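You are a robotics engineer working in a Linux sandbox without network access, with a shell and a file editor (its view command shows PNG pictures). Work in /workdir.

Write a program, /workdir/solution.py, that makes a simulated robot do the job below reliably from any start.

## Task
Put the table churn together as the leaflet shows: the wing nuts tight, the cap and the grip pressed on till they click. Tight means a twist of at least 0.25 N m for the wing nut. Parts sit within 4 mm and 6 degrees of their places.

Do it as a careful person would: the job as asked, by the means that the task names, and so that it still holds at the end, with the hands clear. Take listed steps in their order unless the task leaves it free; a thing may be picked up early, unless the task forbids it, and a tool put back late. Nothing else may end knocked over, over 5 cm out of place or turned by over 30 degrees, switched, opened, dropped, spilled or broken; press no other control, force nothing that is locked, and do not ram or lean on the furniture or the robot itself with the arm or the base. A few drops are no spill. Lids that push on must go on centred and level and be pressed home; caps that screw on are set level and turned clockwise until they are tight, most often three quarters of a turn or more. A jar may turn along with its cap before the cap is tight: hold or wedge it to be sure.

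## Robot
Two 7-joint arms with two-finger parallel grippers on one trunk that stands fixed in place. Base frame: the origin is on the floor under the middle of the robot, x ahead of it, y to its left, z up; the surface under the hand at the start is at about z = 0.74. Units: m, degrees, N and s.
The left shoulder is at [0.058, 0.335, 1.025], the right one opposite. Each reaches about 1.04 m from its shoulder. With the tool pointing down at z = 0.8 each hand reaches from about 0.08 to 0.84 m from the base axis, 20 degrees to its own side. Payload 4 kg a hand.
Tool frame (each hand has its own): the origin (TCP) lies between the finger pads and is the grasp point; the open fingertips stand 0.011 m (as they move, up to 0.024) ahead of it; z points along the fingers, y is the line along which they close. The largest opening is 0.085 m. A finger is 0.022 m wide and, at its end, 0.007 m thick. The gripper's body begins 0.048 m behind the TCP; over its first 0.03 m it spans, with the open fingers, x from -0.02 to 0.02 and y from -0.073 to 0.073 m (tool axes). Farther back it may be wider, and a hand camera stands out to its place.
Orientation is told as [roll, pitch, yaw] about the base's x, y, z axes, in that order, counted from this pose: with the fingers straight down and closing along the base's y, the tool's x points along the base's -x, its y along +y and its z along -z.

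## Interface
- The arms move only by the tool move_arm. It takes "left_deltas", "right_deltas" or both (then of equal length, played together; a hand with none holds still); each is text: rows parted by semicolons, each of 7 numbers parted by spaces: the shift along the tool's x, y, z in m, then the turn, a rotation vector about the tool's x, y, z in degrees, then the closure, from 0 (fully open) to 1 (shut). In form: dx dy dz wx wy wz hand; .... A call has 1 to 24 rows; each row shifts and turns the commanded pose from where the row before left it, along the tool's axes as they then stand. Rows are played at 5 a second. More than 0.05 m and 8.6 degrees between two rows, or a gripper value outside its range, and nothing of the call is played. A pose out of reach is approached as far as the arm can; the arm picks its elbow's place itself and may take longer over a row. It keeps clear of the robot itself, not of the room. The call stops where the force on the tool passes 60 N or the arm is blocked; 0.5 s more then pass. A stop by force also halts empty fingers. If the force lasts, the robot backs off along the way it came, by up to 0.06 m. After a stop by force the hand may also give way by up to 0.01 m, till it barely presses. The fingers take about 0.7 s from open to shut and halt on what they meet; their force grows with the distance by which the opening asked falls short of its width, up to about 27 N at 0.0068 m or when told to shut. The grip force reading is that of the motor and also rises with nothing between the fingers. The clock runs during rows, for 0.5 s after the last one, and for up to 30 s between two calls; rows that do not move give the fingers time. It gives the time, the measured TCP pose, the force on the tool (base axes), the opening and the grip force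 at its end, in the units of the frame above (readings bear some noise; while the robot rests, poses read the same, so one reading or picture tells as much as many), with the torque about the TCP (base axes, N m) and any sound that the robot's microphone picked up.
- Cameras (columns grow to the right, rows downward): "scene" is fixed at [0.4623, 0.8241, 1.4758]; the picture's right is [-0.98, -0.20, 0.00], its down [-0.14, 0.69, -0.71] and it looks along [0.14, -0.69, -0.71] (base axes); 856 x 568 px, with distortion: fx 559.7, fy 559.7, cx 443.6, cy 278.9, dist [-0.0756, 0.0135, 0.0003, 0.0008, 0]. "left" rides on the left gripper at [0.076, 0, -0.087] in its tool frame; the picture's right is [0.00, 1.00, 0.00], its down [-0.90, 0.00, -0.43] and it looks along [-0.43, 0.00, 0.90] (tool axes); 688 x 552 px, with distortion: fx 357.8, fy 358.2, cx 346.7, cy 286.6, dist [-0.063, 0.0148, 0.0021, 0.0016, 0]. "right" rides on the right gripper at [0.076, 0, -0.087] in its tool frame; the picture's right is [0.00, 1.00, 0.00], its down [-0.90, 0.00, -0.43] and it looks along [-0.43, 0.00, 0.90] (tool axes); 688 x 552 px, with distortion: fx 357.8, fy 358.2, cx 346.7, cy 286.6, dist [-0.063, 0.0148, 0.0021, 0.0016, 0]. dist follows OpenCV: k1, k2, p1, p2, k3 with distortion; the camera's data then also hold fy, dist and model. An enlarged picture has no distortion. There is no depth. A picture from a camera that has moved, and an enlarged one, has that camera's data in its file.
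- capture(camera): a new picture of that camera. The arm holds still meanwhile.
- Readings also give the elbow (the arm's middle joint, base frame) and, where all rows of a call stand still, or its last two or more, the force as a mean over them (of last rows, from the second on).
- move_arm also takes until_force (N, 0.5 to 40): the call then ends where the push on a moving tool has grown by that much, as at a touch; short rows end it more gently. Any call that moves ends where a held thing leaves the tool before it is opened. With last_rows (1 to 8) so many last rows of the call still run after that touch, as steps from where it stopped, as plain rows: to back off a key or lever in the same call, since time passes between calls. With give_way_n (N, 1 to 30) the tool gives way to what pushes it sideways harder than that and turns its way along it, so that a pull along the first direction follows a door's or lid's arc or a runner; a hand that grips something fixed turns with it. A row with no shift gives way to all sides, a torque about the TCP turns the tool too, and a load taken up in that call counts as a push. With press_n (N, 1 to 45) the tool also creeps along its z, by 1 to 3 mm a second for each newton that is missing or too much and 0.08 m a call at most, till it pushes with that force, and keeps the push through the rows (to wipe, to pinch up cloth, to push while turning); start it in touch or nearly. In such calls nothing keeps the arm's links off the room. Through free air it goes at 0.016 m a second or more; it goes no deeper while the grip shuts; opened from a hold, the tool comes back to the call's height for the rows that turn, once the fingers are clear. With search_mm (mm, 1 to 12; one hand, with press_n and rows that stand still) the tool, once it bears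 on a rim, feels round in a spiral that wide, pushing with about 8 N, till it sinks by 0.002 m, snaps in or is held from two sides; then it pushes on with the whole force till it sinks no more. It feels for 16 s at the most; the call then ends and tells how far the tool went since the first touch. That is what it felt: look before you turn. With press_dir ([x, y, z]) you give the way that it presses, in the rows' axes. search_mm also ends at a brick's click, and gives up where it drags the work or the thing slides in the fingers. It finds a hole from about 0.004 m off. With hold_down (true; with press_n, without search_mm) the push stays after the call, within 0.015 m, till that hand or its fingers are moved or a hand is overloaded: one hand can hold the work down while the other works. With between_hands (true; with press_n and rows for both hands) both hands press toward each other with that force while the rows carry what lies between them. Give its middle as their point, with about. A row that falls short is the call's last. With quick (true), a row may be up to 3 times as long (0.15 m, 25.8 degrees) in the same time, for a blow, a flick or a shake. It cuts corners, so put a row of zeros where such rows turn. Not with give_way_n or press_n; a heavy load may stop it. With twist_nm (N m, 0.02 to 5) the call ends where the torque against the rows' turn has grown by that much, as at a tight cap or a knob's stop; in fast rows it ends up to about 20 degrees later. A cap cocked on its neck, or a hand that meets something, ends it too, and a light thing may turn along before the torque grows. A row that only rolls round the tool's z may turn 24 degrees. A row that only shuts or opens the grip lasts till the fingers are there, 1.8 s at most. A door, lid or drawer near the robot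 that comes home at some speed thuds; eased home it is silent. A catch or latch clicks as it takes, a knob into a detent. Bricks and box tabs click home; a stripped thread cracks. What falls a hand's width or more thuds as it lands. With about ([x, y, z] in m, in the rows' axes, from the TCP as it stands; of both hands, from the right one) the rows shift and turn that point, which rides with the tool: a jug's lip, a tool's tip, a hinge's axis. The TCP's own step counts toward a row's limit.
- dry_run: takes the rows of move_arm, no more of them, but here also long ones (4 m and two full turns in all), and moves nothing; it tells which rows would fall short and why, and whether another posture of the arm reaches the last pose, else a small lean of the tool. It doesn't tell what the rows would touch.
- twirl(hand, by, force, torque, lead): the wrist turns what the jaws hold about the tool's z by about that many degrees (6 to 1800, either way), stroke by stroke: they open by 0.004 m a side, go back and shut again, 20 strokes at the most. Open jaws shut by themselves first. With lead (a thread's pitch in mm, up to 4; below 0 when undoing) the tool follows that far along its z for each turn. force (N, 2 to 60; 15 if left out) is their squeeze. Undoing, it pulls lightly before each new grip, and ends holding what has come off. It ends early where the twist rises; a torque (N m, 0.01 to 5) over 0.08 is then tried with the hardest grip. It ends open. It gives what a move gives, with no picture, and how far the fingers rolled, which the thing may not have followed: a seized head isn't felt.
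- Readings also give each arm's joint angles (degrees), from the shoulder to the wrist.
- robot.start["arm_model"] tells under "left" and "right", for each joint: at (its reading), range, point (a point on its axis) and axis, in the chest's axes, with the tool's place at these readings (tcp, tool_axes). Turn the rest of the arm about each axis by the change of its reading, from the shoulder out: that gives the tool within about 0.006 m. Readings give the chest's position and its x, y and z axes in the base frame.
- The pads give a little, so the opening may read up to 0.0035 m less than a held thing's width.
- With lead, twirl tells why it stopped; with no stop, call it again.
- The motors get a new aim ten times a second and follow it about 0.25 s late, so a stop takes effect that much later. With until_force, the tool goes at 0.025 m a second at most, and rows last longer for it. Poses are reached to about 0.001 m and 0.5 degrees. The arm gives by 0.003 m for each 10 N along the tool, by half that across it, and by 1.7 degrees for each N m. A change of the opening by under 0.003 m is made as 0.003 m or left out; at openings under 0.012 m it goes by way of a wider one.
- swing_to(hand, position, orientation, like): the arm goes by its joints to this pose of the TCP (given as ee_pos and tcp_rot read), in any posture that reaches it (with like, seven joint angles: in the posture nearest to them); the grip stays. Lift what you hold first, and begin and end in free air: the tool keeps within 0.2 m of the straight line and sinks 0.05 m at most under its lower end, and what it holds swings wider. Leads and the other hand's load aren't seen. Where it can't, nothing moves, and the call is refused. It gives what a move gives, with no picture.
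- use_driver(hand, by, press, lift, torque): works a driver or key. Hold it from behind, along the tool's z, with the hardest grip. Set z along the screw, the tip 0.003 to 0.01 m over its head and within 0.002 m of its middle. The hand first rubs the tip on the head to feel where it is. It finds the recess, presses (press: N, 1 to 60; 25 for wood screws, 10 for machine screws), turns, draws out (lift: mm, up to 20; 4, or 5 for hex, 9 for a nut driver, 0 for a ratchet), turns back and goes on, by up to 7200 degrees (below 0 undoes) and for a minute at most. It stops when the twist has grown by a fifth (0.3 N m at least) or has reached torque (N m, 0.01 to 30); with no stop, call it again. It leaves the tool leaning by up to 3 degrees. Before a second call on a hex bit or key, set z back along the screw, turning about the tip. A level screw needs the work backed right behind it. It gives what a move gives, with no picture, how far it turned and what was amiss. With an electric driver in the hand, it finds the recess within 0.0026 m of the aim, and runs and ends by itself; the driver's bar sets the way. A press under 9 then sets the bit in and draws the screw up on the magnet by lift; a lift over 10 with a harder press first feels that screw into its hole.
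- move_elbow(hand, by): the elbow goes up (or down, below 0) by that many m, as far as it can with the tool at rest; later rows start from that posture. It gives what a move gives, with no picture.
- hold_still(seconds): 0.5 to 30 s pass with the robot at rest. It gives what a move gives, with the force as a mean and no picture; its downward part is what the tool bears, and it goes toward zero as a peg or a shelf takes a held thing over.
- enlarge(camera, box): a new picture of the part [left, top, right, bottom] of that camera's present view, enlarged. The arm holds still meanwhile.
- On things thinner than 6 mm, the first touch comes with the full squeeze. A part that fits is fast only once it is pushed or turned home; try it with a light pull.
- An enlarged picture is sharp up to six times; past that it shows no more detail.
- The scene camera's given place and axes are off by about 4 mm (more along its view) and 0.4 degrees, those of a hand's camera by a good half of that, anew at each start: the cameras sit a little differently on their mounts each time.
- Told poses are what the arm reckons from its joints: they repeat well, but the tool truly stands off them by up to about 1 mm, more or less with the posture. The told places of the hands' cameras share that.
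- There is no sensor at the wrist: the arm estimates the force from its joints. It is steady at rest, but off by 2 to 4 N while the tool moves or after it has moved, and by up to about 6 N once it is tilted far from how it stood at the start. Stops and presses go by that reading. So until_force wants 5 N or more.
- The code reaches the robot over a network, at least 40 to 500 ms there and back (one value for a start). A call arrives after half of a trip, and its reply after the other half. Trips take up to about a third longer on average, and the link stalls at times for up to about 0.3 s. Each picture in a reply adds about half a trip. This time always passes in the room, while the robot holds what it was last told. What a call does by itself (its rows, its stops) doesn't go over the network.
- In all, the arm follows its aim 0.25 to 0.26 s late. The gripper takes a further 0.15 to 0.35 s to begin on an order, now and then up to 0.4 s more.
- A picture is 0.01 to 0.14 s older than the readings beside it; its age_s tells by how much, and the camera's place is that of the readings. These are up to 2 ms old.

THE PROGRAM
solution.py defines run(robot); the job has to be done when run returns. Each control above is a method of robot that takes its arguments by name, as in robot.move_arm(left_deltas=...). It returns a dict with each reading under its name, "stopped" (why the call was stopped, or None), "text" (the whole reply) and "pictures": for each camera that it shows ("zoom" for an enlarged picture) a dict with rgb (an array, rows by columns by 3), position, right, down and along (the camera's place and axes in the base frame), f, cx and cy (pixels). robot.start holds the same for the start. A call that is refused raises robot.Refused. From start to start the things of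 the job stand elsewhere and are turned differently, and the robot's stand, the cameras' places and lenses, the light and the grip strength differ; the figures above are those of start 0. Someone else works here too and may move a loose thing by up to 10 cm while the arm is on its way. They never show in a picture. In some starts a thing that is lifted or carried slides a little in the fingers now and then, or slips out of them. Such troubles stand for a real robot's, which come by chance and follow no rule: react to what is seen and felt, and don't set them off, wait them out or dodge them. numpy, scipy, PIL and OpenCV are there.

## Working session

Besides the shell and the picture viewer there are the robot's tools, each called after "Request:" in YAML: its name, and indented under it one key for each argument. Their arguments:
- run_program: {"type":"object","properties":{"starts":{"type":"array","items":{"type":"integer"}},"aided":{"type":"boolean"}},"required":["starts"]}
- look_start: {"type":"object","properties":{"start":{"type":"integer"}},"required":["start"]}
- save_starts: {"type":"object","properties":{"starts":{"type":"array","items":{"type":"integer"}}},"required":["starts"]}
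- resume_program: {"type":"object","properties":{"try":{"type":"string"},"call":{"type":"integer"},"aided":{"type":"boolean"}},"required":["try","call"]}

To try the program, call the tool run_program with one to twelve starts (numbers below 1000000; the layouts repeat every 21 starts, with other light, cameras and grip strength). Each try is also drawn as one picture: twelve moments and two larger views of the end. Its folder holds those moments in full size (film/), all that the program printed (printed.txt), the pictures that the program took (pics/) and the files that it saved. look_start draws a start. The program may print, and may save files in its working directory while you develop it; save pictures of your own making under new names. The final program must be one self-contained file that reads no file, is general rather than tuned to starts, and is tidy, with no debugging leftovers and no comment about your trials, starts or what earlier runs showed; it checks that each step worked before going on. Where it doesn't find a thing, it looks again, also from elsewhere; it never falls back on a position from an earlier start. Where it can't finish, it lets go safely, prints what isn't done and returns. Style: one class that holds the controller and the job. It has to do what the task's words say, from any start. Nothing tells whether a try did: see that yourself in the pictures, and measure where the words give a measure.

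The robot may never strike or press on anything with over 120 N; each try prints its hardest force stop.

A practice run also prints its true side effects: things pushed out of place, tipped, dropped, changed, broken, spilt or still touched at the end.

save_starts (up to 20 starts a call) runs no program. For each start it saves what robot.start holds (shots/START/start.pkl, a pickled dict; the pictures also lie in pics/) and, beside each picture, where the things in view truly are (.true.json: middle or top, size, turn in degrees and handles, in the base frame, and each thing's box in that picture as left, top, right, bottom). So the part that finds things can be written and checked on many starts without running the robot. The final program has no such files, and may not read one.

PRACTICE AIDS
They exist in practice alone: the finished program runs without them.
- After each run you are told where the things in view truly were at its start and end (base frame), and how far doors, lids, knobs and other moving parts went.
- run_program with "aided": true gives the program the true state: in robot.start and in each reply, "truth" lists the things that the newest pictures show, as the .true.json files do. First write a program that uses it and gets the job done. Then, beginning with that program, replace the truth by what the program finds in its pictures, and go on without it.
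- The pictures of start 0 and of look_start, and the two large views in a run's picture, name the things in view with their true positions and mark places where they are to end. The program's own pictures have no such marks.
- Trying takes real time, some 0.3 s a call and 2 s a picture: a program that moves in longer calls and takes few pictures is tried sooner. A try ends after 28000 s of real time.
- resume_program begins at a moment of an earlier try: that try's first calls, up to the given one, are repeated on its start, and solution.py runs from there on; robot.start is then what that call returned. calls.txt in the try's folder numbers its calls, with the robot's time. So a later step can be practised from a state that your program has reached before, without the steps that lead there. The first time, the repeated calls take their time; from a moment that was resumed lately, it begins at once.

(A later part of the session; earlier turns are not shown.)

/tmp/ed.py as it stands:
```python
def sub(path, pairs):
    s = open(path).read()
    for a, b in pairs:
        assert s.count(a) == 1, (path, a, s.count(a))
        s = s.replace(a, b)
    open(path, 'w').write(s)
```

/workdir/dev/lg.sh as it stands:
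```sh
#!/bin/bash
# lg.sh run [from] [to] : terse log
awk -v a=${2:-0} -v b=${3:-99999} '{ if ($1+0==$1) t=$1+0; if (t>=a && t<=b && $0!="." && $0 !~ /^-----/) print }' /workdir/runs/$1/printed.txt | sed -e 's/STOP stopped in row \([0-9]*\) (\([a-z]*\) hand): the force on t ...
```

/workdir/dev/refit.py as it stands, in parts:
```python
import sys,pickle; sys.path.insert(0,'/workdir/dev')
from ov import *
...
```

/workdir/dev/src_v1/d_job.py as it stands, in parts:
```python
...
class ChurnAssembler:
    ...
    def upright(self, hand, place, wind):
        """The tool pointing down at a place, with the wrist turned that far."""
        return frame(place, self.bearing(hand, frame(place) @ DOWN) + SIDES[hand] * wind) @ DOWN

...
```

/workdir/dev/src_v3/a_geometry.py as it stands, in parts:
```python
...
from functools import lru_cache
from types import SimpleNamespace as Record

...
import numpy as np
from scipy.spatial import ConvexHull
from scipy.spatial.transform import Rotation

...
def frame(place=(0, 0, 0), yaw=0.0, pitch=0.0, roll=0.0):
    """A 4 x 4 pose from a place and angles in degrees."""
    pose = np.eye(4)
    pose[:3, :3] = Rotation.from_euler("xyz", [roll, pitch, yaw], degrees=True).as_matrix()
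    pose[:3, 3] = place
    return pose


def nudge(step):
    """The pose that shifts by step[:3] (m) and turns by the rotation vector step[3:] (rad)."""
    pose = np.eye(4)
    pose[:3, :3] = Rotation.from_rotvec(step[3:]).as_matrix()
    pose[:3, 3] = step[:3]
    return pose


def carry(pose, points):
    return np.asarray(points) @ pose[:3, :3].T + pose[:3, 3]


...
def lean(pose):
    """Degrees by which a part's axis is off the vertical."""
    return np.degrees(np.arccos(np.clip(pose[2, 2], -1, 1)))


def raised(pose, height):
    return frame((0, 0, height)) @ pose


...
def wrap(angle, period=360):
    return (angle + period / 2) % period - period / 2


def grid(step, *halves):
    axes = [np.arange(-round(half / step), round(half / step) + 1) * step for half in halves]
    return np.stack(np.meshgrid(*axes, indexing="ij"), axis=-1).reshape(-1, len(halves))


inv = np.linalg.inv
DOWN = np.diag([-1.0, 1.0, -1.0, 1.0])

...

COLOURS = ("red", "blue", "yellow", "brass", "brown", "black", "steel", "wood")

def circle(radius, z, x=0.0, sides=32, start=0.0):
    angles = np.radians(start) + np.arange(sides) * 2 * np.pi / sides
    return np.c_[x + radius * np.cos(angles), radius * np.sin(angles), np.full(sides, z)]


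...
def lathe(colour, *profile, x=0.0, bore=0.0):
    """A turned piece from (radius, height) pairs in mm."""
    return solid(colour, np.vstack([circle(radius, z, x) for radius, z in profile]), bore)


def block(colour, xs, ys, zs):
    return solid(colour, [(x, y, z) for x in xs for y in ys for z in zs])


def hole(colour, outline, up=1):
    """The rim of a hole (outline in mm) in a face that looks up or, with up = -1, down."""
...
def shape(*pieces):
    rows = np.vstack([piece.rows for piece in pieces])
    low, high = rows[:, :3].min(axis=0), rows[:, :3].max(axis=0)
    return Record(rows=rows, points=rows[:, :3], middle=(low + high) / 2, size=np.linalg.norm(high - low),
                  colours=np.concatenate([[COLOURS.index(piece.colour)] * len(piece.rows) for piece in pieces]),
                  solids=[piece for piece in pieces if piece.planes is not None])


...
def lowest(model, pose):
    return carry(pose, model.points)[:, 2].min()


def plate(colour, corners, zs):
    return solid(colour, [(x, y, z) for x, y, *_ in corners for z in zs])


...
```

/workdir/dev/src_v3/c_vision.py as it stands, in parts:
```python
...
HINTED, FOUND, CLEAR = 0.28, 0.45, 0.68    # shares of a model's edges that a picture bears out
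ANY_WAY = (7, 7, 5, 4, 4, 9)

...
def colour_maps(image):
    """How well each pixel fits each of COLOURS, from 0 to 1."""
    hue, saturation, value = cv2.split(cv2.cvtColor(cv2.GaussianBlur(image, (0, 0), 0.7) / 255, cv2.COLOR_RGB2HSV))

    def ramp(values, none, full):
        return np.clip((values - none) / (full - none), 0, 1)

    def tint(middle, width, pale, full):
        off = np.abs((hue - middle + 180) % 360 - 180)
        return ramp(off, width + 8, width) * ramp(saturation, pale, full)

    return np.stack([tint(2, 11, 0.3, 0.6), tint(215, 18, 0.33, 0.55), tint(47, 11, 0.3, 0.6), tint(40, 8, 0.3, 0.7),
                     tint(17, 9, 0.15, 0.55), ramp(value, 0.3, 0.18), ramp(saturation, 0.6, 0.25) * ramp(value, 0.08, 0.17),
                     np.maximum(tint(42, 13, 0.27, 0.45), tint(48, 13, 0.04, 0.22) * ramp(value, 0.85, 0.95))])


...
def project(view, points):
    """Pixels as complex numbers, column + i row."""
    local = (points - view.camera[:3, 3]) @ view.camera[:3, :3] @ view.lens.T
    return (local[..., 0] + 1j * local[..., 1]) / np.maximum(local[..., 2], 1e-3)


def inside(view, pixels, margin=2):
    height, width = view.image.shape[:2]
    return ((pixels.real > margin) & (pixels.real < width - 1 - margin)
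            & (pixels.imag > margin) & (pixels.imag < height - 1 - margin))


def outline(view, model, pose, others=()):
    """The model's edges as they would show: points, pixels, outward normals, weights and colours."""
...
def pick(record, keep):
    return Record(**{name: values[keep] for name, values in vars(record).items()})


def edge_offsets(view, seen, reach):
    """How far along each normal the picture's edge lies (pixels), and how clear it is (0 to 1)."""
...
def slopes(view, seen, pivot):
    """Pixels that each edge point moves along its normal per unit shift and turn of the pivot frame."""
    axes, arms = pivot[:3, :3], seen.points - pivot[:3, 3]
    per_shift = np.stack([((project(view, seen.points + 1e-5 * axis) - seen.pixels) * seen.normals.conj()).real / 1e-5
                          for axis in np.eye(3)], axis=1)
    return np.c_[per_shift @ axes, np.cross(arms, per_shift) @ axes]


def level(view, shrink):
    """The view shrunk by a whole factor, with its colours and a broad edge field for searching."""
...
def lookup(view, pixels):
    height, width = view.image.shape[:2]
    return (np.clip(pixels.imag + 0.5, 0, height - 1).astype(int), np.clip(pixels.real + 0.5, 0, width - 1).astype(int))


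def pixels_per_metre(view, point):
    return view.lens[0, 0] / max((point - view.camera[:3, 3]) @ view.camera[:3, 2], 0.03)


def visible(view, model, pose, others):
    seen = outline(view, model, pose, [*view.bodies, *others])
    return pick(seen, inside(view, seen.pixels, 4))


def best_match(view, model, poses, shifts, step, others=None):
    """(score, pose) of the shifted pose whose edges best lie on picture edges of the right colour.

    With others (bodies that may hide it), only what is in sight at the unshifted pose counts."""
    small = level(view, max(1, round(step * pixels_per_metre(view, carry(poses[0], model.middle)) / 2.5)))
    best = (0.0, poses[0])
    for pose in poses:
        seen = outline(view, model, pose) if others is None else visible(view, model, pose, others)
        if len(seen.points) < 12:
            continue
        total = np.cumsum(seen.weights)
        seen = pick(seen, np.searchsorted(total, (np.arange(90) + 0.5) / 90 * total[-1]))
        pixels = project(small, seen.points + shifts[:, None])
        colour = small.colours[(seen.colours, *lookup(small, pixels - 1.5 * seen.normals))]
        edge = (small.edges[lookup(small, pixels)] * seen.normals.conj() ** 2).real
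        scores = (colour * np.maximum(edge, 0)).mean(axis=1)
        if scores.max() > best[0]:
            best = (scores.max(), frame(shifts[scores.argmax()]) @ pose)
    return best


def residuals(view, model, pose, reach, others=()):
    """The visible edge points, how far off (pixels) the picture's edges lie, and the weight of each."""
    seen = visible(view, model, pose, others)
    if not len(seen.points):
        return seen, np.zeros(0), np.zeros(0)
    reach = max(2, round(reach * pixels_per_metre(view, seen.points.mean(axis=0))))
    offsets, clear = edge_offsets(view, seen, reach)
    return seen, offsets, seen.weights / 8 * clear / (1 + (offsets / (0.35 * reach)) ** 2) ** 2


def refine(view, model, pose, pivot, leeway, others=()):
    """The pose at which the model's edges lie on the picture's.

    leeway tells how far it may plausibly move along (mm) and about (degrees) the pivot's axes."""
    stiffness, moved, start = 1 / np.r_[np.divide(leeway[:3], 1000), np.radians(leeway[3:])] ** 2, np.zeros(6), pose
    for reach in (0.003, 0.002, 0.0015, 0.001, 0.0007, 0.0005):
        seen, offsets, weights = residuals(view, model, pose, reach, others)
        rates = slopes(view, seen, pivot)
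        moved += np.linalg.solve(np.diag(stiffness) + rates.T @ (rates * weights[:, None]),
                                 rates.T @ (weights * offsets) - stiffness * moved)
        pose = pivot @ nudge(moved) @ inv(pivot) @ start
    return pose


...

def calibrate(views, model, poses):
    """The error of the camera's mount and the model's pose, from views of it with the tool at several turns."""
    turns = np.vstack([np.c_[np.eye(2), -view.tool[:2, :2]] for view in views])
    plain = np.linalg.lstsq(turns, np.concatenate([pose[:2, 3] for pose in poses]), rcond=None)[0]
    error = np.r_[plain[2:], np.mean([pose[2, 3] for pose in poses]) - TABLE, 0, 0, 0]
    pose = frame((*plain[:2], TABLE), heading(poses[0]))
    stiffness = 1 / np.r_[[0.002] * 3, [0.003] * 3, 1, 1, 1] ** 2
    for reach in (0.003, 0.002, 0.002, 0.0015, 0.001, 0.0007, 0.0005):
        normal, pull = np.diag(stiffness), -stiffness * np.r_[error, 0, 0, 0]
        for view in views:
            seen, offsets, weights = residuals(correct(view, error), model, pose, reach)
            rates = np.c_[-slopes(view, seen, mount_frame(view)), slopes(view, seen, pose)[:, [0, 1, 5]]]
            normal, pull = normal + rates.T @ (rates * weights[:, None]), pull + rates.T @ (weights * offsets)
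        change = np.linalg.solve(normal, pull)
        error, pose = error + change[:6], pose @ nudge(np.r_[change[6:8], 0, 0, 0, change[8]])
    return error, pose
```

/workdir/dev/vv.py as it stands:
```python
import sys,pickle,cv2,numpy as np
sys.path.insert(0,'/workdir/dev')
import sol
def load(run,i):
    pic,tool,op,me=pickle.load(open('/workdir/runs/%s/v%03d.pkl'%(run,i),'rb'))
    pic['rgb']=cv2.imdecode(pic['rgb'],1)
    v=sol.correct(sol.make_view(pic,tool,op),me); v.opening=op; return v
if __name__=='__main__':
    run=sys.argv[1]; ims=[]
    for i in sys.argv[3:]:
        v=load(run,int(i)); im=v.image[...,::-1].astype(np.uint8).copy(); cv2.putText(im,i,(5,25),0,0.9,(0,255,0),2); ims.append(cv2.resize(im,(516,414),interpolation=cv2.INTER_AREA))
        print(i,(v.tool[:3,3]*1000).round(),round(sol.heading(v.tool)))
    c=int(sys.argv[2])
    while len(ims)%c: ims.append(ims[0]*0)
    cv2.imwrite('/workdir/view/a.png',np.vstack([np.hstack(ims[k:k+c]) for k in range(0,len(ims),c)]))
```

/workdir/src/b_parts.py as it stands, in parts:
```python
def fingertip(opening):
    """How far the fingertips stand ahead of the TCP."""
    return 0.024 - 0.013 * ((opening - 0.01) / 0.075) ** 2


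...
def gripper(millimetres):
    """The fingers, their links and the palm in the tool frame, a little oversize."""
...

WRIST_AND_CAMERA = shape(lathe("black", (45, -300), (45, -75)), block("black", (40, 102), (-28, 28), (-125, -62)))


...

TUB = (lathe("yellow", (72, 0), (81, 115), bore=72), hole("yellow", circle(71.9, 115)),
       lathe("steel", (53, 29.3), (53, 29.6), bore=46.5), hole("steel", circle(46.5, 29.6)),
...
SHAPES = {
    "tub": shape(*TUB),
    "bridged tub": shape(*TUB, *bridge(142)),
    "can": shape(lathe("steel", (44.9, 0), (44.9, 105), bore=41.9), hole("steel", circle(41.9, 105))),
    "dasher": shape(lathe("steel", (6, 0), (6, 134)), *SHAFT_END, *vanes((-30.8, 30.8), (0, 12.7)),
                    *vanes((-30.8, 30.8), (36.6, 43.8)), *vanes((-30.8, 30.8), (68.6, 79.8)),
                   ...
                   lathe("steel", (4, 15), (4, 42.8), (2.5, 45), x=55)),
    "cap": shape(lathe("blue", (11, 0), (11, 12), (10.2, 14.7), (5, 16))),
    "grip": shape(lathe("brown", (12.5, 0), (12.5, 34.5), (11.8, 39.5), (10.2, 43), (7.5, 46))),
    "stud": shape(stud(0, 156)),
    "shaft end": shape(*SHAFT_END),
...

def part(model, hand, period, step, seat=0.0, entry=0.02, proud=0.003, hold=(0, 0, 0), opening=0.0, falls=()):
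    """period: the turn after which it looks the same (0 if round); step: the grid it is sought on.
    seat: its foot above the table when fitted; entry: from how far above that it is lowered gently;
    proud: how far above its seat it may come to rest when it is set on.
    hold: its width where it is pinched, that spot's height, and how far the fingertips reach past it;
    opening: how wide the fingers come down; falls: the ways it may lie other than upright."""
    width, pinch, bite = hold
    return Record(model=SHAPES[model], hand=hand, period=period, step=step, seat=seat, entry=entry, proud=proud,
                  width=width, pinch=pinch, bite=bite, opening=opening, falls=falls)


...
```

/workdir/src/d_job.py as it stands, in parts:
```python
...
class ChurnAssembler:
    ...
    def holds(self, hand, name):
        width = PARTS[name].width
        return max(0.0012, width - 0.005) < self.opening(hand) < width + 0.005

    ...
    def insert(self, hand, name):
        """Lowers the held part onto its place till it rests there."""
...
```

View /workdir/view/a.png

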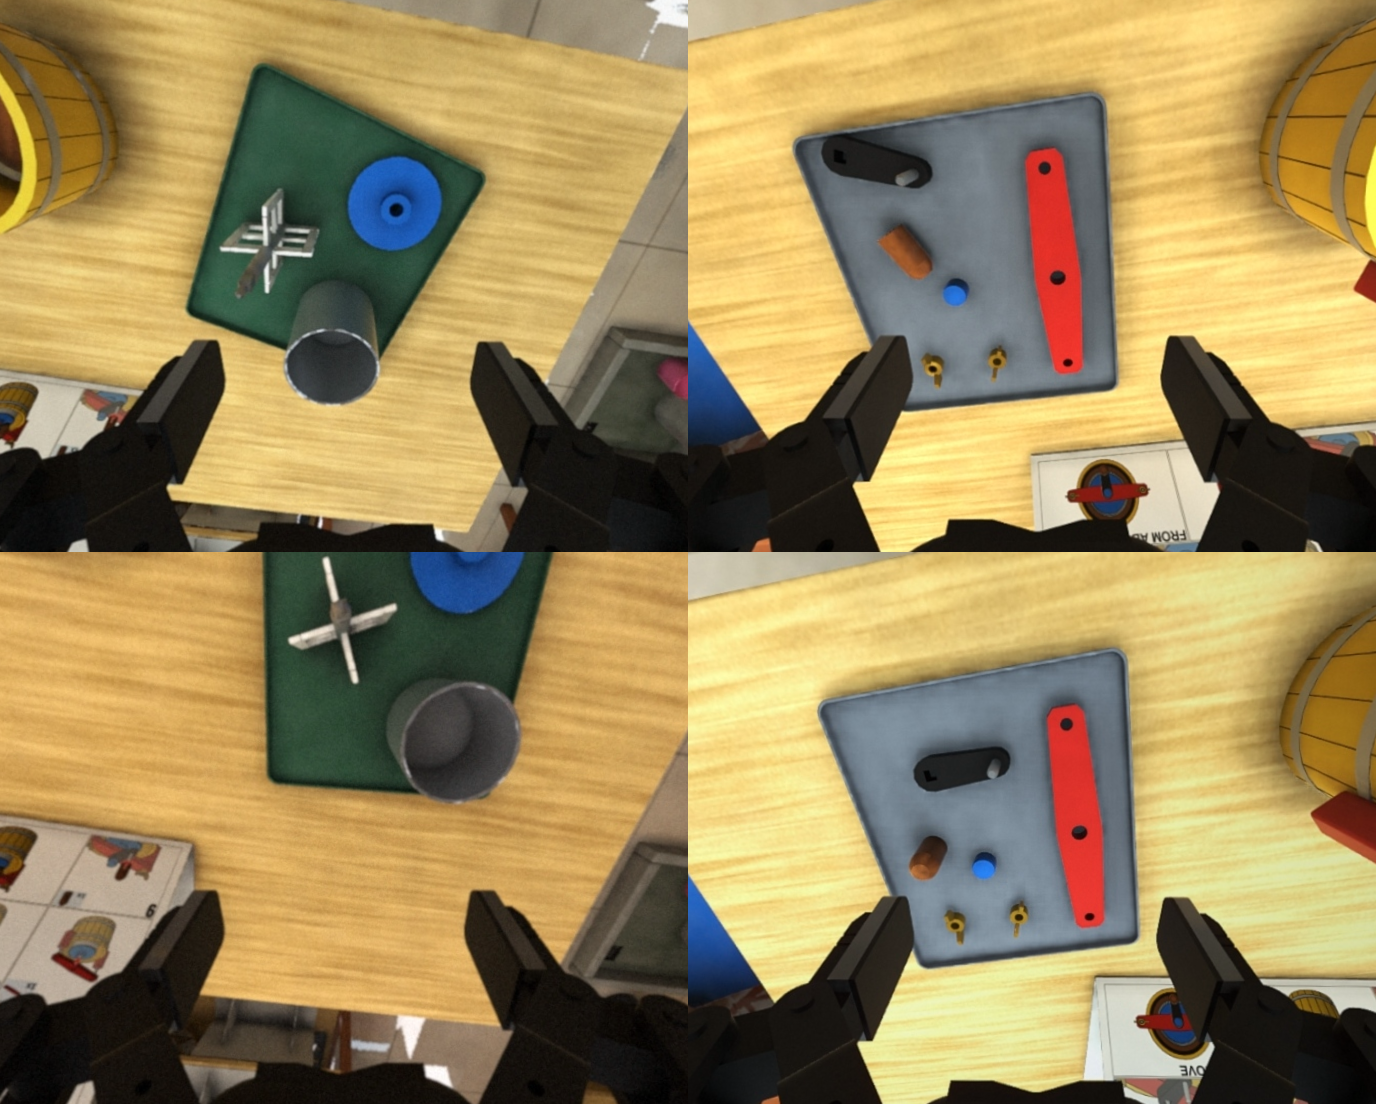

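```bash
cd /workdir; W=170 dev/lg.sh 023_start10 146 290 | grep -v "search v[0-9]* \(lid\|dasher\)" | grep -v "search.*s $" | head -60
```

```text
 147.3 shut tcp [698.5 349. 843.7] y2.2 l0.2 F [-1.7 -0.3 1.1] Mz 0.31 o 4.0 J [-13, 58, -30, 55, 26, 72, 165]
 147.3 STOP stopped in row 14 (left hand): the held thing left the tool; the commanded pose is now the measured one
 150.4 SLIP can since shut 3.1 tcp [651.7 205.9 1024. ] y49.1 l0.1 F [0.2 1.6 1. ] Mz 0.19 o 0.0 J [3, 45, -23, 45, 16, 91, 111] grip 23.3
 150.4 TRUE cream can [0.532, 0.319, 0.809] -164.0 106
Trouble: the left arm stopped: stopped in row 14 (left hand): the held thing left the tool; the commanded pose is now the measured one
 152.0 shut tcp [652. 205.8 1024.3] y49.0 l0.2 F [-0.2 1.6 1.3] Mz 0.26 o 0.0 J [3, 45, -23, 44, 16, 92, 111]
 157.1 search v21 can 0.2s 0.20 [914.8 193.9 742.5] y-0.2 l0.0 | 0.20 [832.4 220.5 743.3] y0.6 l0.0
 157.1 search v21 can 2.0s 0.58 [754.5 647.5 789.6] y-179.0 l91.2 | 0.57 [754.5 647.2 789.5] y-179.1 l91.1
 157.1 fit#20 v22 can 0.47 [754.6 645.5 789.7] y178.7 l91.8 moved [0.2 0.1 -0.5] [-0.2 -0.6 -2.4]
 157.1 search v22 can 0.0s 0.13 [692.6 631.1 742.2] y0.7 l0.0 | 0.10 [693.8 658.3 743.2] y-1.8 l0.0
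 157.1 search v22 can 0.1s 0.42 [754.7 648. 789.5] y-179.4 l91.6 | 0.42 [754.7 648.3 789.4] y-179.4 l91.6
 157.1 fit#21 v22 can 0.46 [754.9 649.4 784. ] y178.5 l91.9 moved [0.3 4. -5.8] [-2.7 0. -0.2]
 161.2 fit#22 v23 can 0.20 [755.8 647.9 791.9] y178.9 l91.8 moved [1.2 2.1 2.2] [-0.6 0.1 0.3]
 161.2 search v23 can 0.0s 0.07 [702.6 657.8 744. ] y2.1 l0.0 | 0.03 [713.9 638.5 742.7] y-2.1 l0.0
 161.2 search v23 can 0.1s 0.40 [632.8 648.8 790.2] y0.4 l90.8 | 0.39 [632.3 648.7 790.5] y-0.3 l89.6
 161.2 fit#23 v23 can 0.41 [632.6 648.2 791.3] y0.4 l90.7 moved [-0.2 -0.7 1.1] [-0.1 -0.1 -0.1]
 161.2 fit#24 v24 can 0.20 [755.7 647.8 792. ] y179.2 l91.4 moved [1.2 2.1 2.3] [-0.2 -0.2 -1.7]
 161.2 search v24 can 0.0s 0.07 [705.2 662.1 744. ] y0.8 l0.0 | 0.03 [713.7 638. 742.9] y0.4 l0.0
 161.2 search v24 can 0.1s 0.40 [632.5 649.1 789.8] y0.2 l90.3 | 0.39 [632.3 648.9 790.1] y-0.3 l89.5
 161.2 fit#25 v24 can 0.42 [631.9 648.5 790.8] y-0.2 l89.6 moved [-0.6 -0.9 1.6] [0.3 -0.6 -0.4]
 164.0 search v25 can 0.2s 0.17 [892.5 199.3 743.1] y0.4 l0.0 | 0.16 [843.5 211.9 742.6] y0.9 l0.0
 164.0 search v25 can 2.1s 0.49 [880.2 140.2 788.8] y93.7 l90.5 | 0.33 [870.4 644.6 786.6] y-179.9 l90.1
 164.0 fit#26 v26 can 0.37 [879.4 140.9 789.8] y93.5 l90.6 moved [-0.7 0.7 1. ] [-0.1 -0.4 -0.2]
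 164.0 search v26 can 0.0s 0.13 [889.8 204.3 741.3] y-2.2 l0.0
 164.0 search v26 can 0.1s 0.27 [880.1 140.3 787.5] y92.6 l89.9
 164.0 fit#27 v26 can 0.43 [876.9 142.7 795.3] y93.4 l91.4 moved [-2.3 1.8 4.7] [-0.7 -1.9 -0.1]
 164.0 fit#28 v27 can 0.24 [870.5 645.8 785.8] y179.9 l90.2 moved [0.1 1.4 -0.8] [0.1 -0. -0.3]
 164.0 search v27 can 0.0s 0.09 [807.8 632.3 742.8] y-2.6 l0.0 | 0.09 [807.8 661.5 743. ] y-1.3 l0.0
 164.0 search v27 can 0.1s 0.28 [772.8 643.1 789.1] y-0.3 l89.7 | 0.12 [871.2 643.5 788.1] y176.5 l89.9
 164.0 fit#29 v27 can 0.30 [772.5 642.8 789.5] y-0.5 l89.5 moved [-0.3 -0.5 0.7] [0.5 -0.3 -0.2]
 169.7 search v28 can 0.2s 0.23 [824.7 197.7 742.8] y-0.4 l0.0 | 0.15 [595. 266.6 742.8] y1.7 l0.0
 169.7 search v28 can 1.6s 0.66 [567.8 302.8 789.9] y133.7 l89.2 | 0.43 [649.1 215.6 787.5] y135.5 l89.9
 169.7 fit#30 v29 can 0.86 [567.4 304.4 788.6] y135.7 l84.9 moved [-1.3 0.5 2.5] [-1. 7.1 1.8]
 173.1 fit#31 v30 can 0.74 [567.3 305. 787. ] y136.3 l84.3 moved [-0.1 0.5 -0.9] [-2. 2.9 0.5]
 173.1 lift can [567.3 305. 787. ] y136.3 l84.3 tool [527.2 404.8 805.3] y134.8 l59.4 wind 92 slant -25 effort 0.16
 188.8 fit#32 v31 can 0.63 [570.7 306.4 789. ] y136.2 l84.6 moved [3.3 1.3 1.7] [1.6 -2. -0. ]
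 188.8 search v31 can 0.0s 0.24 [520.6 347.2 742.8] y1.6 l0.0 | 0.17 [521. 349.7 743.3] y-1.2 l0.0
 188.8 search v31 can 0.1s 0.57 [498.6 379. 788.9] y-45.3 l90.5 | 0.25 [490. 387.4 788.9] y-45.1 l89.0
 188.8 fit#33 v31 can 0.68 [570.1 306.8 788.3] y136.1 l84.0 moved [-0.5 0.4 -0.1] [0.8 0.1 -0.2]
 194.4 lower from [-42.7 37.9 32.6] to [-0.2 0.1 -0.5] tcp [530. 406.2 806.3] y135.4 l59.7 F [-2. -1. -2.5] Mz 0.61 o 30.0 J [-70, 63, -39, 119, -78, 25, 175]
 195.8 shut tcp [529.6 405.8 806.4] y135.3 l59.3 F [-2.7 -0.9 -1.9] Mz 0.43 o 5.5 J [-70, 63, -39, 119, -78, 25, 174]
 197.7 fit#34 v32 can 0.62 [569.4 305.8 964.3] y136.2 l84.5 moved [-0.7 0.3 1.8] [0.1 0.4 1.3]
 197.7 fit#35 v32 can 0.62 [569.6 306. 964.2] y136.4 l84.5 moved [-0.9 0.3 1.8] [0.3 0.4 1.2]
 197.7 fit#36 v32 can 0.49 [569.9 306.3 964. ] y136.7 l84.4 moved [-1.2 0.2 1.7] [0.3 0.3 0.8]
 204.3 touch 4
 205.7 touch 3
 206.7 lower from [0.1 -0.9 68.9] to [1.3 -0.8 64.5] tcp [679. 285.4 901.8] y95.5 l25.2 F [0. 0.7 -1.9] Mz 0.39 o 5.5 J [13, 56, -6, 47, 28, 87, 63]
 214.5 search v33 can 0.1s 0.13 [626.4 279.6 743.4] y-0.6 l0.0 | 0.08 [656.2 277.3 742.9] y-0.9 l0.0
 214.5 search v33 can 0.1s 0.34 [648.4 303.7 788.1] y-133.1 l88.8 | 0.29 [651.3 228.8 789. ] y95.3 l90.6
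 214.5 search v33 can 0.1s 0.18 [734.8 287.2 742.9] y0.3 l0.0 | 0.14 [830.7 79.5 743.4] y-0.5 l0.0
 214.5 search v33 can 1.9s 0.74 [685.6 282.9 786.6] y4.7 l86.1 | 0.65 [869.6 130.2 791.3] y89.7 l92.2
 214.5 fit#37 v34 can 0.69 [684.7 283.7 786.8] y4.3 l84.4 moved [-1. 0.1 1.7] [2.5 -1.5 -0.5]
 214.5 lift can [684.7 283.7 786.8] y4.3 l84.4 tool [770.9 332.8 807.4] y4.3 l6.2 wind 6 slant -90 effort 0.18
 221.3 fit#38 v35 can 0.67 [684.3 285. 788.1] y3.3 l84.8 moved [-0.3 0.6 1. ] [-1.8 0.3 -0.9]
 221.3 search v35 can 0.0s 0.17 [723.1 286.8 743.7] y2.1 l0.0
 221.3 search v35 can 0.1s 0.44 [786.1 288.1 791.8] y-178.5 l91.5
 221.3 fit#39 v35 can 0.85 [683.7 285. 787.7] y3.4 l83.5 moved [-0.8 0.5 0.8] [-4.9 -1.6 0.1]
 223.2 touch 8
 225.5 touch 3
 226.7 lower from [-9. -4.3 77.8] to [-5.2 -1.9 51.4] tcp [764.5 331.9 861.3] y4.0 l7.4 F [0.4 1.7 0.5] Mz 0.36 o 29.5 J [-7, 62, -29, 42, 31, 73, 162]
```

```bash
cd /workdir; python3 dev/vv.py 023_start10 3 21 22 23 24 26 45
```

```text
21 [ 697.  392. 1031.] 25
22 [ 697.  392. 1031.] 25
23 [ 667.  432. 1050.] 25
24 [ 667.  432. 1050.] 25
26 [ 715.  389. 1030.] 54
45 [ 707.  223. 1029.] 10
```

View /workdir/view/a.png

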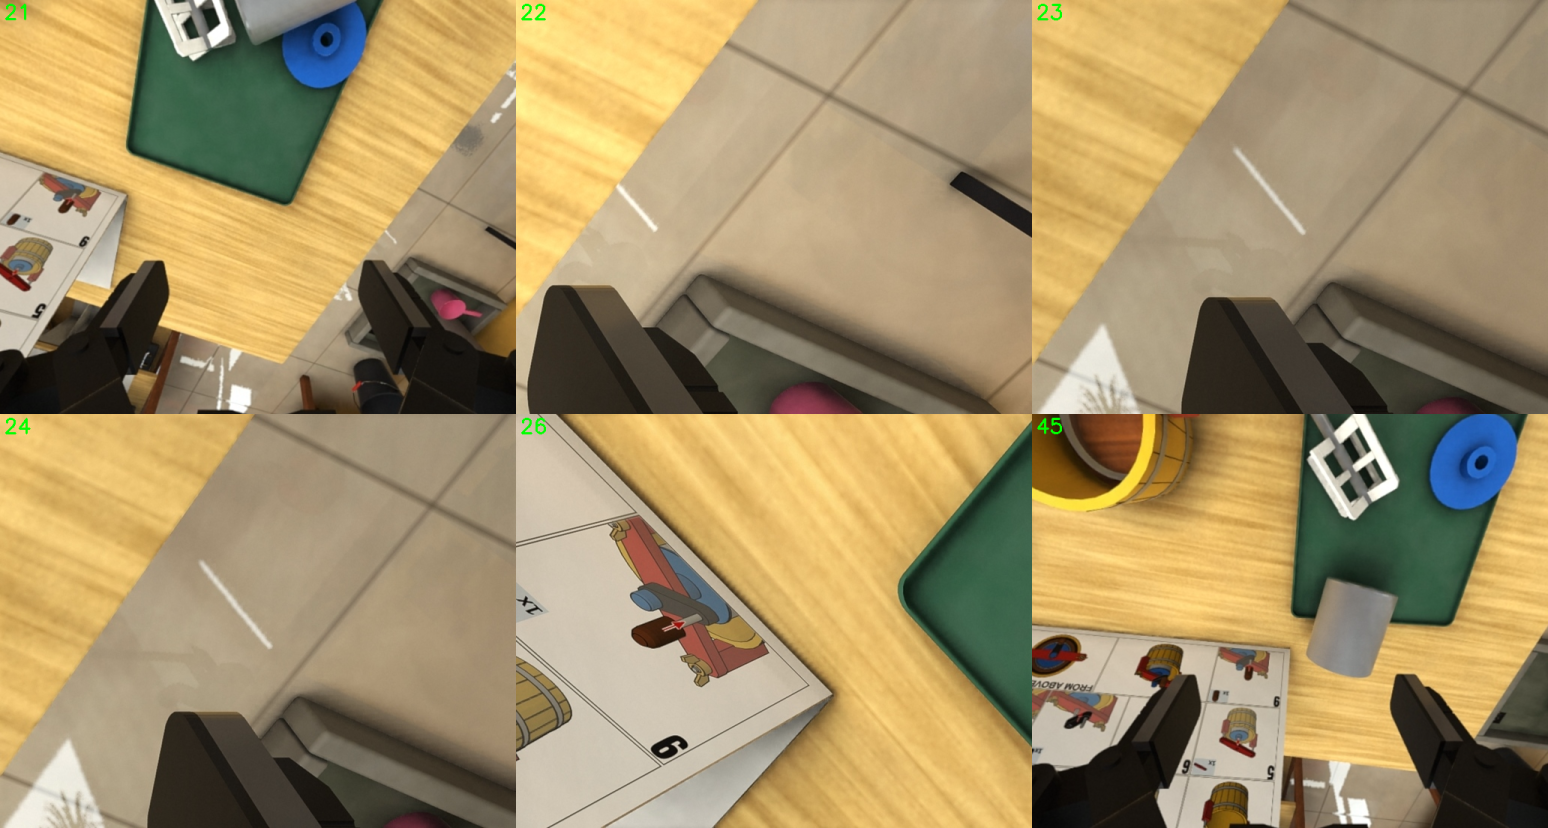

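```bash
cd /workdir; cat > /tmp/e1.py <<'EOF'
import sys; sys.path.insert(0,'/workdir/dev')
from ed import sub
sub('src/a_geometry.py', [
('from scipy.spatial import ConvexHull\n', 'from scipy.spatial import ConvexHull, cKDTree\n'),
('"steel", "wood")', '"steel", "wood", "tray")'),
('''WRIST_AND_CAMERA = shape(lathe("black", (45, -300), (45, -75)), block("black", (40, 102), (-28, 28), (-125, -62)))
''', '''WRIST_AND_CAMERA = shape(lathe("black", (55, -365), (45, -75)), block("black", (40, 102), (-28, 28), (-125, -62)))


def clearance(points, tool, *openings):
    """How near (m) the hand comes to the points with its fingers at any of these openings; below 0 they are in it."""
    points = carry(inv(tool), points)
    points = points[np.hypot(*points[:, :2].T) < 0.12]
    near = points[(np.abs(points[:, 0]) < 0.045) & (points[:, 2] > -0.095)]
    tests = [(piece, points[points[:, 2] < -0.05]) for piece in WRIST_AND_CAMERA.solids]
    tests += [(piece, near) for opening in openings for piece in gripper(round(opening * 1000)).solids]
    return min((some @ piece.planes[:, :3].T + piece.planes[:, 3]).max(axis=1).min(initial=1.0) for piece, some in tests)
'''),
])
s = open('src/b_parts.py').read()
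s = s.replace('''TUB = (lathe''', '''def tray_outline(inset, z):
    corner = circle(9 - inset, z, sides=12, start=15)
    return corner + np.sign(corner) * [111, 131, 0]


TUB = (lathe''')
s = s.replace('''    "cap": shape(lathe("blue", (11, 0), (11, 12), (10.2, 14.7), (5, 16))),
''', '''    "cap": shape(lathe("blue", (11, 0), (11, 12), (10.2, 14.7), (5, 16))),
''')
s = s.replace('''    "stud": shape(''', '''    "tray": shape(plate("tray", tray_outline(0, 0), (0, 14)), hole("tray", tray_outline(3, 14))),
    "stud": shape(''')
head = s[:s.index('def part(model')]
tail = '''def hold(width, bite, opening, pinches):
    """A way to take a part: its width there, how far the fingertips reach past the pinch, and how wide they come down.

    pinches are frames in the part whose y axis is the line along which the fingers close."""
    return Record(width=width, bite=bite, opening=opening, pinches=pinches)


def across(z, turns=range(0, 360, 15), x=0.0, offsets=(0,)):
    return [frame((x, 0, z), turn) @ frame((0, offset, 0)) for turn in turns for offset in offsets]


def endways(z, *xs):
    return [frame((x, 0, z), roll=roll) for x in xs for roll in (90, -90)]


def part(model, hand, period, step, seat=0.0, entry=0.02, proud=0.003, rights=0, falls=(), holds=()):
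    """period: the turn after which it looks the same (0 if round); step: the grid it is sought on.
    seat: its foot above the table when fitted; entry: from how far above that it is lowered gently;
    proud: how far above its seat it may come to rest when it is set on.
    rights: the lean from which it falls back upright; falls: the ways it may lie other than upright.
    holds: the ways to take it; it is fitted with the first."""
    return Record(model=SHAPES[model], hand=hand, period=period, step=step, seat=seat, entry=entry, proud=proud,
                  rights=rights, falls=falls, holds=holds)


CAN_WALL, TUB_WALL = 0.0434, 0.0765
CRANK_THROW = 0.055
ON_SIDE, ON_EDGE, ON_HEAD = frame(pitch=90), frame(roll=90), frame(pitch=180)
NUT = part("nut", "right", 180, 0.002, 0.156, 0.02, 0.0095, 35,
           [ON_EDGE @ frame(yaw=15), ON_EDGE @ frame(yaw=-15), frame(roll=128)],
           [hold(0.018, 0.003, 0.036, across(0.006, (0, 180))), hold(0.037, 0.0105, 0.052, across(0.017, (90, 270))),
            hold(0.0175, 0.004, 0.034, endways(0.009, 0))])
PARTS = {
    "tub": part("tub", "left", 180, 0.006),
    "left tray": part("tray", "left", 180, 0.01),
    "right tray": part("tray", "right", 180, 0.01),
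    "can": part("can", "left", 0, 0.004, 0.014, 0.028, 0.003, 25, [ON_SIDE, ON_HEAD],
                [hold(0.0045, 0.014, 0.03, across(0.091, offsets=(CAN_WALL, -CAN_WALL))), hold(0.084, -0.013, 0.085, across(0.06))]),
    "dasher": part("dasher", "left", 90, 0.004, 0.018, 0.108, 0.003, 14, [ON_SIDE @ frame(yaw=45)],
                   [hold(0.012, 0.012, 0.04, across(0.12))]),
    "lid": part("lid", "left", 0, 0.005, 0.111, 0.077, 0.003, 65, [ON_HEAD],
                [hold(0.0298, 0.006, 0.055, across(0.02)), hold(0.081, 0.004, 0.085, across(0.003))]),
    "bridge": part("bridge", "right", 180, 0.005, 0.142, 0.046, 0.003, 60, [ON_EDGE],
                   [hold(0.0396, 0.004, 0.062, across(0.007, (0, 180))), hold(0.014, 0.002, 0.034, endways(0.007, 0.022, -0.022)),
                    hold(0.036, 0.004, 0.056, across(0.007, (0, 180), 0.045) + across(0.007, (0, 180), -0.045))]),
    "first nut": NUT,
    "second nut": NUT,
    "crank": part("crank", "right", 360, 0.003, 0.156, 0.032, 0.003, 42, [ON_EDGE, frame(roll=-90), frame(pitch=-157)],
                  [hold(0.028, 0.004, 0.046, across(0.007, (0, 180))), hold(0.008, 0.006, 0.028, across(0.032, x=CRANK_THROW)),
                   hold(0.026, 0.004, 0.044, across(0.007, (0, 180), 0.028)), hold(0.015, 0.002, 0.034, endways(0.0075, 0.025))]),
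    "cap": part("cap", "right", 0, 0.003, 0.171, 0.018, 0.006, 35, [ON_SIDE, ON_HEAD],
                [hold(0.022, 0.005, 0.04, across(0.009)), hold(0.016, 0.003, 0.032, endways(0.008, 0))]),
    "grip": part("grip", "right", 0, 0.003, 0.171, 0.036, 0.006, 12, [ON_SIDE],
                 [hold(0.025, 0.008, 0.043, across(0.028)), hold(0.046, 0.003, 0.062, endways(0.023, 0))]),
}
LEAFLET = ("can", "dasher", "lid", "bridge", "first nut", "second nut", "crank", "cap", "grip")
STUD_AT = {"first nut": 0.093, "second nut": -0.093}
PUSH_FITS = ("cap", "grip")
CRANK_PLAY = 6        # degrees that the crank turns before the dasher follows
THREAD_PITCH = 0.0012
TIGHT = 0.25          # N m
TABLE, TRAY_FLOOR = 0.74, 0.744
UPPER_ARM, FOREARM = 0.421, 0.3145
ARM = 0.722           # from the shoulder to the wrist, at ease
HAND = 0.3095         # from the wrist to the TCP
GIVE = 0.0007         # m that the arm gives for each newton of push
POSTURE = [-25, 25, -15, 85, 10, 75, 140]
SIDES = {"left": 1, "right": -1}
OTHER = {"left": "right", "right": "left"}


@lru_cache(maxsize=None)
def rests(name):
    """For each way that a part may lie, its poses at all turns, with its middle above the origin."""
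    spec, groups = PARTS[name], []
    turn_step = min(15, np.degrees(5 * spec.step / spec.model.size))
    for way in (frame(), *spec.falls):
        period = spec.period if abs(way[2, 2]) > 0.99 else 360
        way = frame((*-carry(way, spec.model.middle)[:2], -lowest(spec.model, way))) @ way
        groups.append([frame(yaw=turn) @ way for turn in np.arange(0, max(period, 1), turn_step)])
    return groups


# ---------------------------------------------------------------- grasps

PITCHES = range(-45, 81, 5)    # at which the hand works near the table; below 0 its camera hangs low
TILTS = [(pitch, roll, frame(pitch=pitch, roll=roll) @ DOWN) for pitch in PITCHES for roll in (0, -40, 40)]
ROOMY = [(0, 0, 1)]            # grasps set aside and up (m), with that share of the usual play in the opening
NARROW = [(0, 0, 0.5)]
SQUEEZED = [(aside, up, 0.5) for aside in (0, -0.005, 0.005) for up in (0, 0.004, 0.008)]
HOPELESS = 6                   # the cost at which a grasp is not worth a try


def hold_height(name):
    """The TCP's height over the foot of an upright part that is held for fitting."""
    usual = PARTS[name].holds[0]
    return usual.pinches[0][2, 3] - usual.bite + fingertip(usual.width)


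def level_pinches(pose, hold):
    """The pinches on a part that are nearest to level: (place, yaw, pitch, skew, its pose once the fingers level it)."""
    pinches = [pose @ pinch for pinch in hold.pinches]
    limit = min(0.45, min(abs(pinch[2, 1]) for pinch in pinches) + 0.1)
    for pinch in pinches:
        if abs(pinch[2, 1]) < limit:
            yaw, skew, pitch = Rotation.from_matrix(pinch[:3, :3]).as_euler("ZXY", degrees=True)
            yield pinch[:3, 3], yaw, pitch, skew, frame(pinch[:3, 3], yaw, pitch) @ inv(pinch) @ pose


def grasps(name, pose, holds, slants, variants):
    """The ways to close the fingers on a part at this pose, slanted to its pinches by each of these angles."""
    model = PARTS[name].model
    floor, points = lowest(model, pose) - 0.0015, carry(pose, model.points)
    for hold in holds:
        fingers, tip = gripper(round(hold.width * 1000)), fingertip(hold.width)
        for (place, yaw, pitch, skew, levelled), slant, (aside, up, play) in product(level_pinches(pose, hold), slants, variants):
            if not PITCHES[0] <= wrap(pitch + slant) <= PITCHES[-1]:
                continue
            tool = frame(place, yaw, pitch + slant) @ DOWN @ frame((aside, 0, hold.bite - tip))
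            tool = raised(tool, up + max(0.0, floor - lowest(fingers, tool)))
            off, _, ahead = carry(inv(tool), place)
            shallow, opening = hold.bite - tip + ahead, hold.width + play * (hold.opening - hold.width)
            if abs(off) < 0.0095 and shallow < max(0.0041, hold.bite - 0.001) and clearance(points, tool, opening) > -0.0028:
                cost = 80 * shallow + 30 * abs(off) + abs(skew) / 40 + (1 - play) / 2
                yield Record(name=name, hold=hold, opening=opening, tool=tool, in_hand=inv(tool) @ levelled, cost=cost)


def landing(grasp):
    """(cost, tool pose) for setting a held part down with its middle over the origin.

    It is to stand or fall upright if the hand can tilt that far, else to lie on its side."""
    spec, ups = PARTS[grasp.name], np.array([tool[2, :3] for _, _, tool in TILTS])
    foot, fingers, wrist = ((points @ ups.T).min(axis=0) for points in (
        carry(grasp.in_hand, spec.model.points), gripper(round(grasp.opening * 1000)).points, WRIST_AND_CAMERA.points))
    low, tilt = np.minimum(foot, fingers), np.degrees(np.arccos(np.clip(ups @ grasp.in_hand[:3, 2], -1, 1)))
    costs = (np.where(tilt < spec.rights, 0.6 * tilt / spec.rights, 2 + np.abs(tilt - 90) / 45) + 60 * (foot - low)
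             + 150 * np.maximum(0, low + 0.016 - wrist) + [abs(pitch) / 300 + abs(roll) / 60 for pitch, roll, _ in TILTS])
    best = costs.argmin()
    tool = TILTS[best][2]
    return costs[best], frame((*-carry(tool @ grasp.in_hand, spec.model.middle)[:2], -low[best])) @ tool
'''
open('src/b_parts.py', 'w').write(head + tail)
sub('src/a_geometry.py', [('from types import', 'from itertools import product\nfrom types import')])

sub('src/c_vision.py', [
('''    return np.stack([tint(2, 11''', '''    wood = np.maximum(tint(42, 13, 0.27, 0.45), tint(48, 13, 0.04, 0.22) * ramp(value, 0.85, 0.95))
    return np.stack([tint(2, 11'''),
('''                     np.maximum(tint(42, 13, 0.27, 0.45), tint(48, 13, 0.04, 0.22) * ramp(value, 0.85, 0.95))])''',
 '''                     wood, 1 - wood])'''),
])
s = open('src/c_vision.py').read()
a, b = s.index('def best_match('), s.index('def residuals(')
s = s[:a] + '''def match(view, model, pose, shifts, step, others):
    """For each shift of the pose, how well the model's edges lie on picture edges of the right colour."""
    seen = outline(view, model, pose) if others is None else visible(view, model, pose, others)
    if len(seen.points) < 12:
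        return np.zeros(len(shifts))
    small = level(view, max(1, round(step * pixels_per_metre(view, carry(pose, model.middle)) / 2.5)))
    total = np.cumsum(seen.weights)
    seen = pick(seen, np.searchsorted(total, (np.arange(90) + 0.5) / 90 * total[-1]))
    pixels = project(small, seen.points + shifts[:, None])
    colour = small.colours[(seen.colours, *lookup(small, pixels - 1.5 * seen.normals))]
    edge = (small.edges[lookup(small, pixels)] * seen.normals.conj() ** 2).real
    return (colour * np.maximum(edge, 0)).mean(axis=1)


def best_match(views, model, poses, shifts, step, others=None):
    """(score, pose) of the shifted pose that matches the views best.

    With others (bodies that may hide it), only what is in sight at the unshifted pose counts."""
    scores = np.mean([[match(view, model, pose, shifts, step, others) for pose in poses] for view in views], axis=0)
    turn, shift = np.unravel_index(scores.argmax(), scores.shape)
    return scores.max(), frame(shifts[shift]) @ poses[turn]


''' + s[b:]
a, b = s.index('def refine('), s.index('def calibrate(')
s = s[:a] + '''def refine(views, model, pose, pivot, leeway, others=()):
    """The pose at which the model's edges lie on those of the pictures.

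    leeway tells how far it may plausibly move along (mm) and about (degrees) the pivot's axes."""
    stiffness, moved, start = 1 / np.r_[np.divide(leeway[:3], 1000), np.radians(leeway[3:])] ** 2, np.zeros(6), pose
    for reach in (0.003, 0.002, 0.0015, 0.001, 0.0007, 0.0005):
        normal, pull = np.diag(stiffness), -stiffness * moved
        for view in views:
            seen, offsets, weights = residuals(view, model, pose, reach, others)
            rates = slopes(view, seen, pivot)
            normal, pull = normal + rates.T @ (rates * weights[:, None]), pull + rates.T @ (weights * offsets)
        moved += np.linalg.solve(normal, pull)
        pose = pivot @ nudge(moved) @ inv(pivot) @ start
    return pose


def support(view, model, pose, others=()):
    """The share of the model's visible edges that the picture shows in place and in colour."""
    seen = visible(view, model, pose, others)
    if len(seen.points) < 12:
        return 0.0
    near = max(1.0, 0.0004 * pixels_per_metre(view, seen.points.mean(axis=0)))
    offsets, clear = edge_offsets(view, seen, round(near) + 1)
    full = level(view, 1)
    colour = full.colours[(seen.colours, *lookup(full, seen.pixels - (near + 0.7) * seen.normals))]
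    return float(np.average(clear * (np.abs(offsets) < near) * np.sqrt(colour), weights=seen.weights))


def in_sight(view, model, pose, others=()):
    """1 if enough of the model is in the picture and not covered, else less."""
    return min(1.0, len(visible(view, model, pose, others).points) / max(1, 0.7 * len(outline(view, model, pose).points)))


def settle(views, model, pose, pivot, span, leeway, others=()):
    """(support, pose) of the best fit near a pose; span is the range tried along (mm) and about (degrees)
    the pivot's axes before the pose is refined."""
    step = max(0.0015, max(span[:3]) / 5000)
    turn_step = np.degrees(5 * step / model.size)
    poses = [pivot @ nudge(np.r_[0, 0, 0, np.radians(turn)]) @ inv(pivot) @ pose for turn in grid(turn_step, *span[3:])]
    shifts = grid(step, *np.divide(span[:3], 1000)) @ pivot[:3, :3].T
    fits = []
    for start in (pose, best_match(views, model, poses, shifts, step, others)[1]):
        fitted = refine(views, model, start, start @ inv(pose) @ pivot, leeway, others)
        fits.append((np.mean([support(view, model, fitted, others) for view in views]), fitted))
    return max(fits, key=first)


def settle_on_table(views, spec, pose, others=()):
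    """settle for a part that is known to within its search grid; one that has toppled can also roll."""
    turn = np.degrees(3 * spec.step / spec.model.size) if spec.period or abs(pose[2, 2]) < 0.99 else 0
    span, leeway = (spec.step * 1000, spec.step * 1000, 0, 0, 0, turn), LEVEL if lean(pose) < 0.5 else ANY_WAY
    return settle(views, spec.model, pose, frame(carry(pose, spec.model.middle)), span, leeway, others)


def search(view, spec, lies, places):
    """(support, pose) of the likeliest of the places for a part, the best first.

    lies are the poses that it may have, with its middle above the origin."""
    model, small, found = spec.model, level(view, 2), []
    pixels = project(small, places + [0, 0, carry(lies[0], model.middle)[2]])
    spread = max(3, round(0.6 * model.size * pixels_per_metre(small, places.mean(axis=0))))
    presence = cv2.blur(small.colours[model.colours[0]] ** 8, (spread, spread))
    places = places[inside(small, pixels) & (presence[lookup(small, pixels)] > 0.05)]
    cells = np.round(places[:, :2] / 0.1)
    for cell in np.unique(cells, axis=0):
        here = places[(cells == cell).all(axis=1)]
        centre = here.mean(axis=0)
        found.append(best_match([view], model, [frame(centre) @ lie for lie in lies], here - centre, spec.step))
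    fits = [settle_on_table([view], spec, pose) for _, pose in sorted(found, key=first, reverse=True)[:4]]
    return sorted(((share * in_sight(view, model, pose), pose) for share, pose in fits), key=first, reverse=True)


def make_out(views, name, place, others):
    """(support, pose) of a part near a place, whichever way it lies, also where it is propped up on something."""
    spec, model, guesses, fits = PARTS[name], PARTS[name].model, [], []
    radius, reach = max(0.012, 0.2 * model.size), 3750 * spec.step
    for lies in rests(name):
        shifts = grid(spec.step, radius, radius, 0) + [0, 0, 0.002]
        guesses.append(best_match(views, model, [frame(place) @ lie for lie in lies], shifts, spec.step))
    guesses = [pose for score, pose in guesses if score > 0.6 * max(guesses, key=first)[0]]
    for pose in guesses[:]:
        if not spec.period and abs(pose[2, 2]) < 0.5:
            middle = frame(carry(pose, model.middle))
            guesses.append(middle @ frame(yaw=180) @ inv(middle) @ pose)
    for pose in guesses:
        share, flat = settle_on_table(views, spec, raised(pose, -0.002), others)
        pose = raised(pose, 0.002)
        tilted = settle(views, model, pose, frame(carry(pose, model.middle)), (reach, reach, 6, 17, 17, 7), ANY_WAY, others)
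        share, pose = tilted if tilted[0] > share + (0.08 if lean(flat) < 0.5 else 0) else (share, flat)
        share *= np.mean([in_sight(view, model, pose, others) for view in views])
        edges = sum(visible(view, model, pose, others).weights.sum() for view in views)
        fits.append(((share - 0.4) * edges, share, pose))
    return max(fits, key=first, default=(0, 0.0, None))[1:]


''' + s[b:]
s = s.replace('ANY_WAY = (7, 7, 5, 4, 4, 9)', 'LEVEL, ANY_WAY = (9, 9, 2, 0.01, 0.01, 9), (7, 7, 5, 4, 4, 9)')
open('src/c_vision.py', 'w').write(s)
sub('src/a_geometry.py', [('inv = np.linalg.inv\n', 'inv, first = np.linalg.inv, itemgetter(0)\n'), ('from types import', 'from operator import itemgetter\nfrom types import')])
EOF
python3 /tmp/e1.py; grep -n "first" src/d_job.py | head
```

```text
17:        self.homes = {}           # part: where it was first seen
77:        for first in range(0, len(rows), 24):
78:            text = "; ".join(" ".join(f"{value:.5f}" for value in (*row, self.closure[hand])) for row in rows[first:first + 24])
209:        """(support, pose) of the likeliest places of a loose part within radius of centre, the best first."""
235:        """Poses from which to look: over the last known place, then over the table, the hand's own side first."""
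457:        """Takes hold of a loose part; one that lies on the churn is first eased off it."""
469:        """Takes a part so that it can go straight onto its place; where that can't be done, shifts it first."""Traceback (most recent call last):
  File "/tmp/e1.py", line 3, in <module>
    sub('src/a_geometry.py', [
    ~~~^^^^^^^^^^^^^^^^^^^^^^^
    ('from scipy.spatial import ConvexHull\n', 'from scipy.spatial import ConvexHull, cKDTree\n'),
    ^^^^^^^^^^^^^^^^^^^^^^^^^^^^^^^^^^^^^^^^^^^^^^^^^^^^^^^^^^^^^^^^^^^^^^^^^^^^^^^^^^^^^^^^^^^^^^
    ...<13 lines>...
    '''),
    ^^^^^
    ])
    ^^
  File "/workdir/dev/ed.py", line 4, in sub
    assert s.count(a) == 1, (path, a, s.count(a))
           ^^^^^^^^^^^^^^^
AssertionError: ('src/a_geometry.py', 'WRIST_AND_CAMERA = shape(lathe("black", (45, -300), (45, -75)), block("black", (40, 102), (-28, 28), (-125, -62)))\n', 0)
```

```bash
cd /workdir; grep -n "WRIST_AND_CAMERA =\|^def fingertip\|^def plate\|^def vanes" src/*.py; tail -5 src/a_geometry.py; head -12 src/b_parts.py; diff -r src dev/src_v3 && echo same
```

```text
src/a_geometry.py:146:def plate(colour, corners, zs):
src/b_parts.py:3:def fingertip(opening):
src/b_parts.py:21:WRIST_AND_CAMERA = shape(lathe("black", (45, -300), (45, -75)), block("black", (40, 102), (-28, 28), (-125, -62)))
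src/b_parts.py:26:def vanes(xs, zs):
    return solid(colour, [(x, y, z) for x, y, *_ in corners for z in zs])


def square(half, z):
    return circle(half * 2 ** 0.5, z, sides=4, start=45)


def fingertip(opening):
    """How far the fingertips stand ahead of the TCP."""
    return 0.024 - 0.013 * ((opening - 0.01) / 0.075) ** 2


@lru_cache(maxsize=None)
def gripper(millimetres):
    """The fingers, their links and the palm in the tool frame, a little oversize."""
    tip, half = fingertip(millimetres / 1000) * 1000, millimetres / 2
    pieces = [block("black", (-33, 33), (-30, 30), (-85, -63))]
same
```

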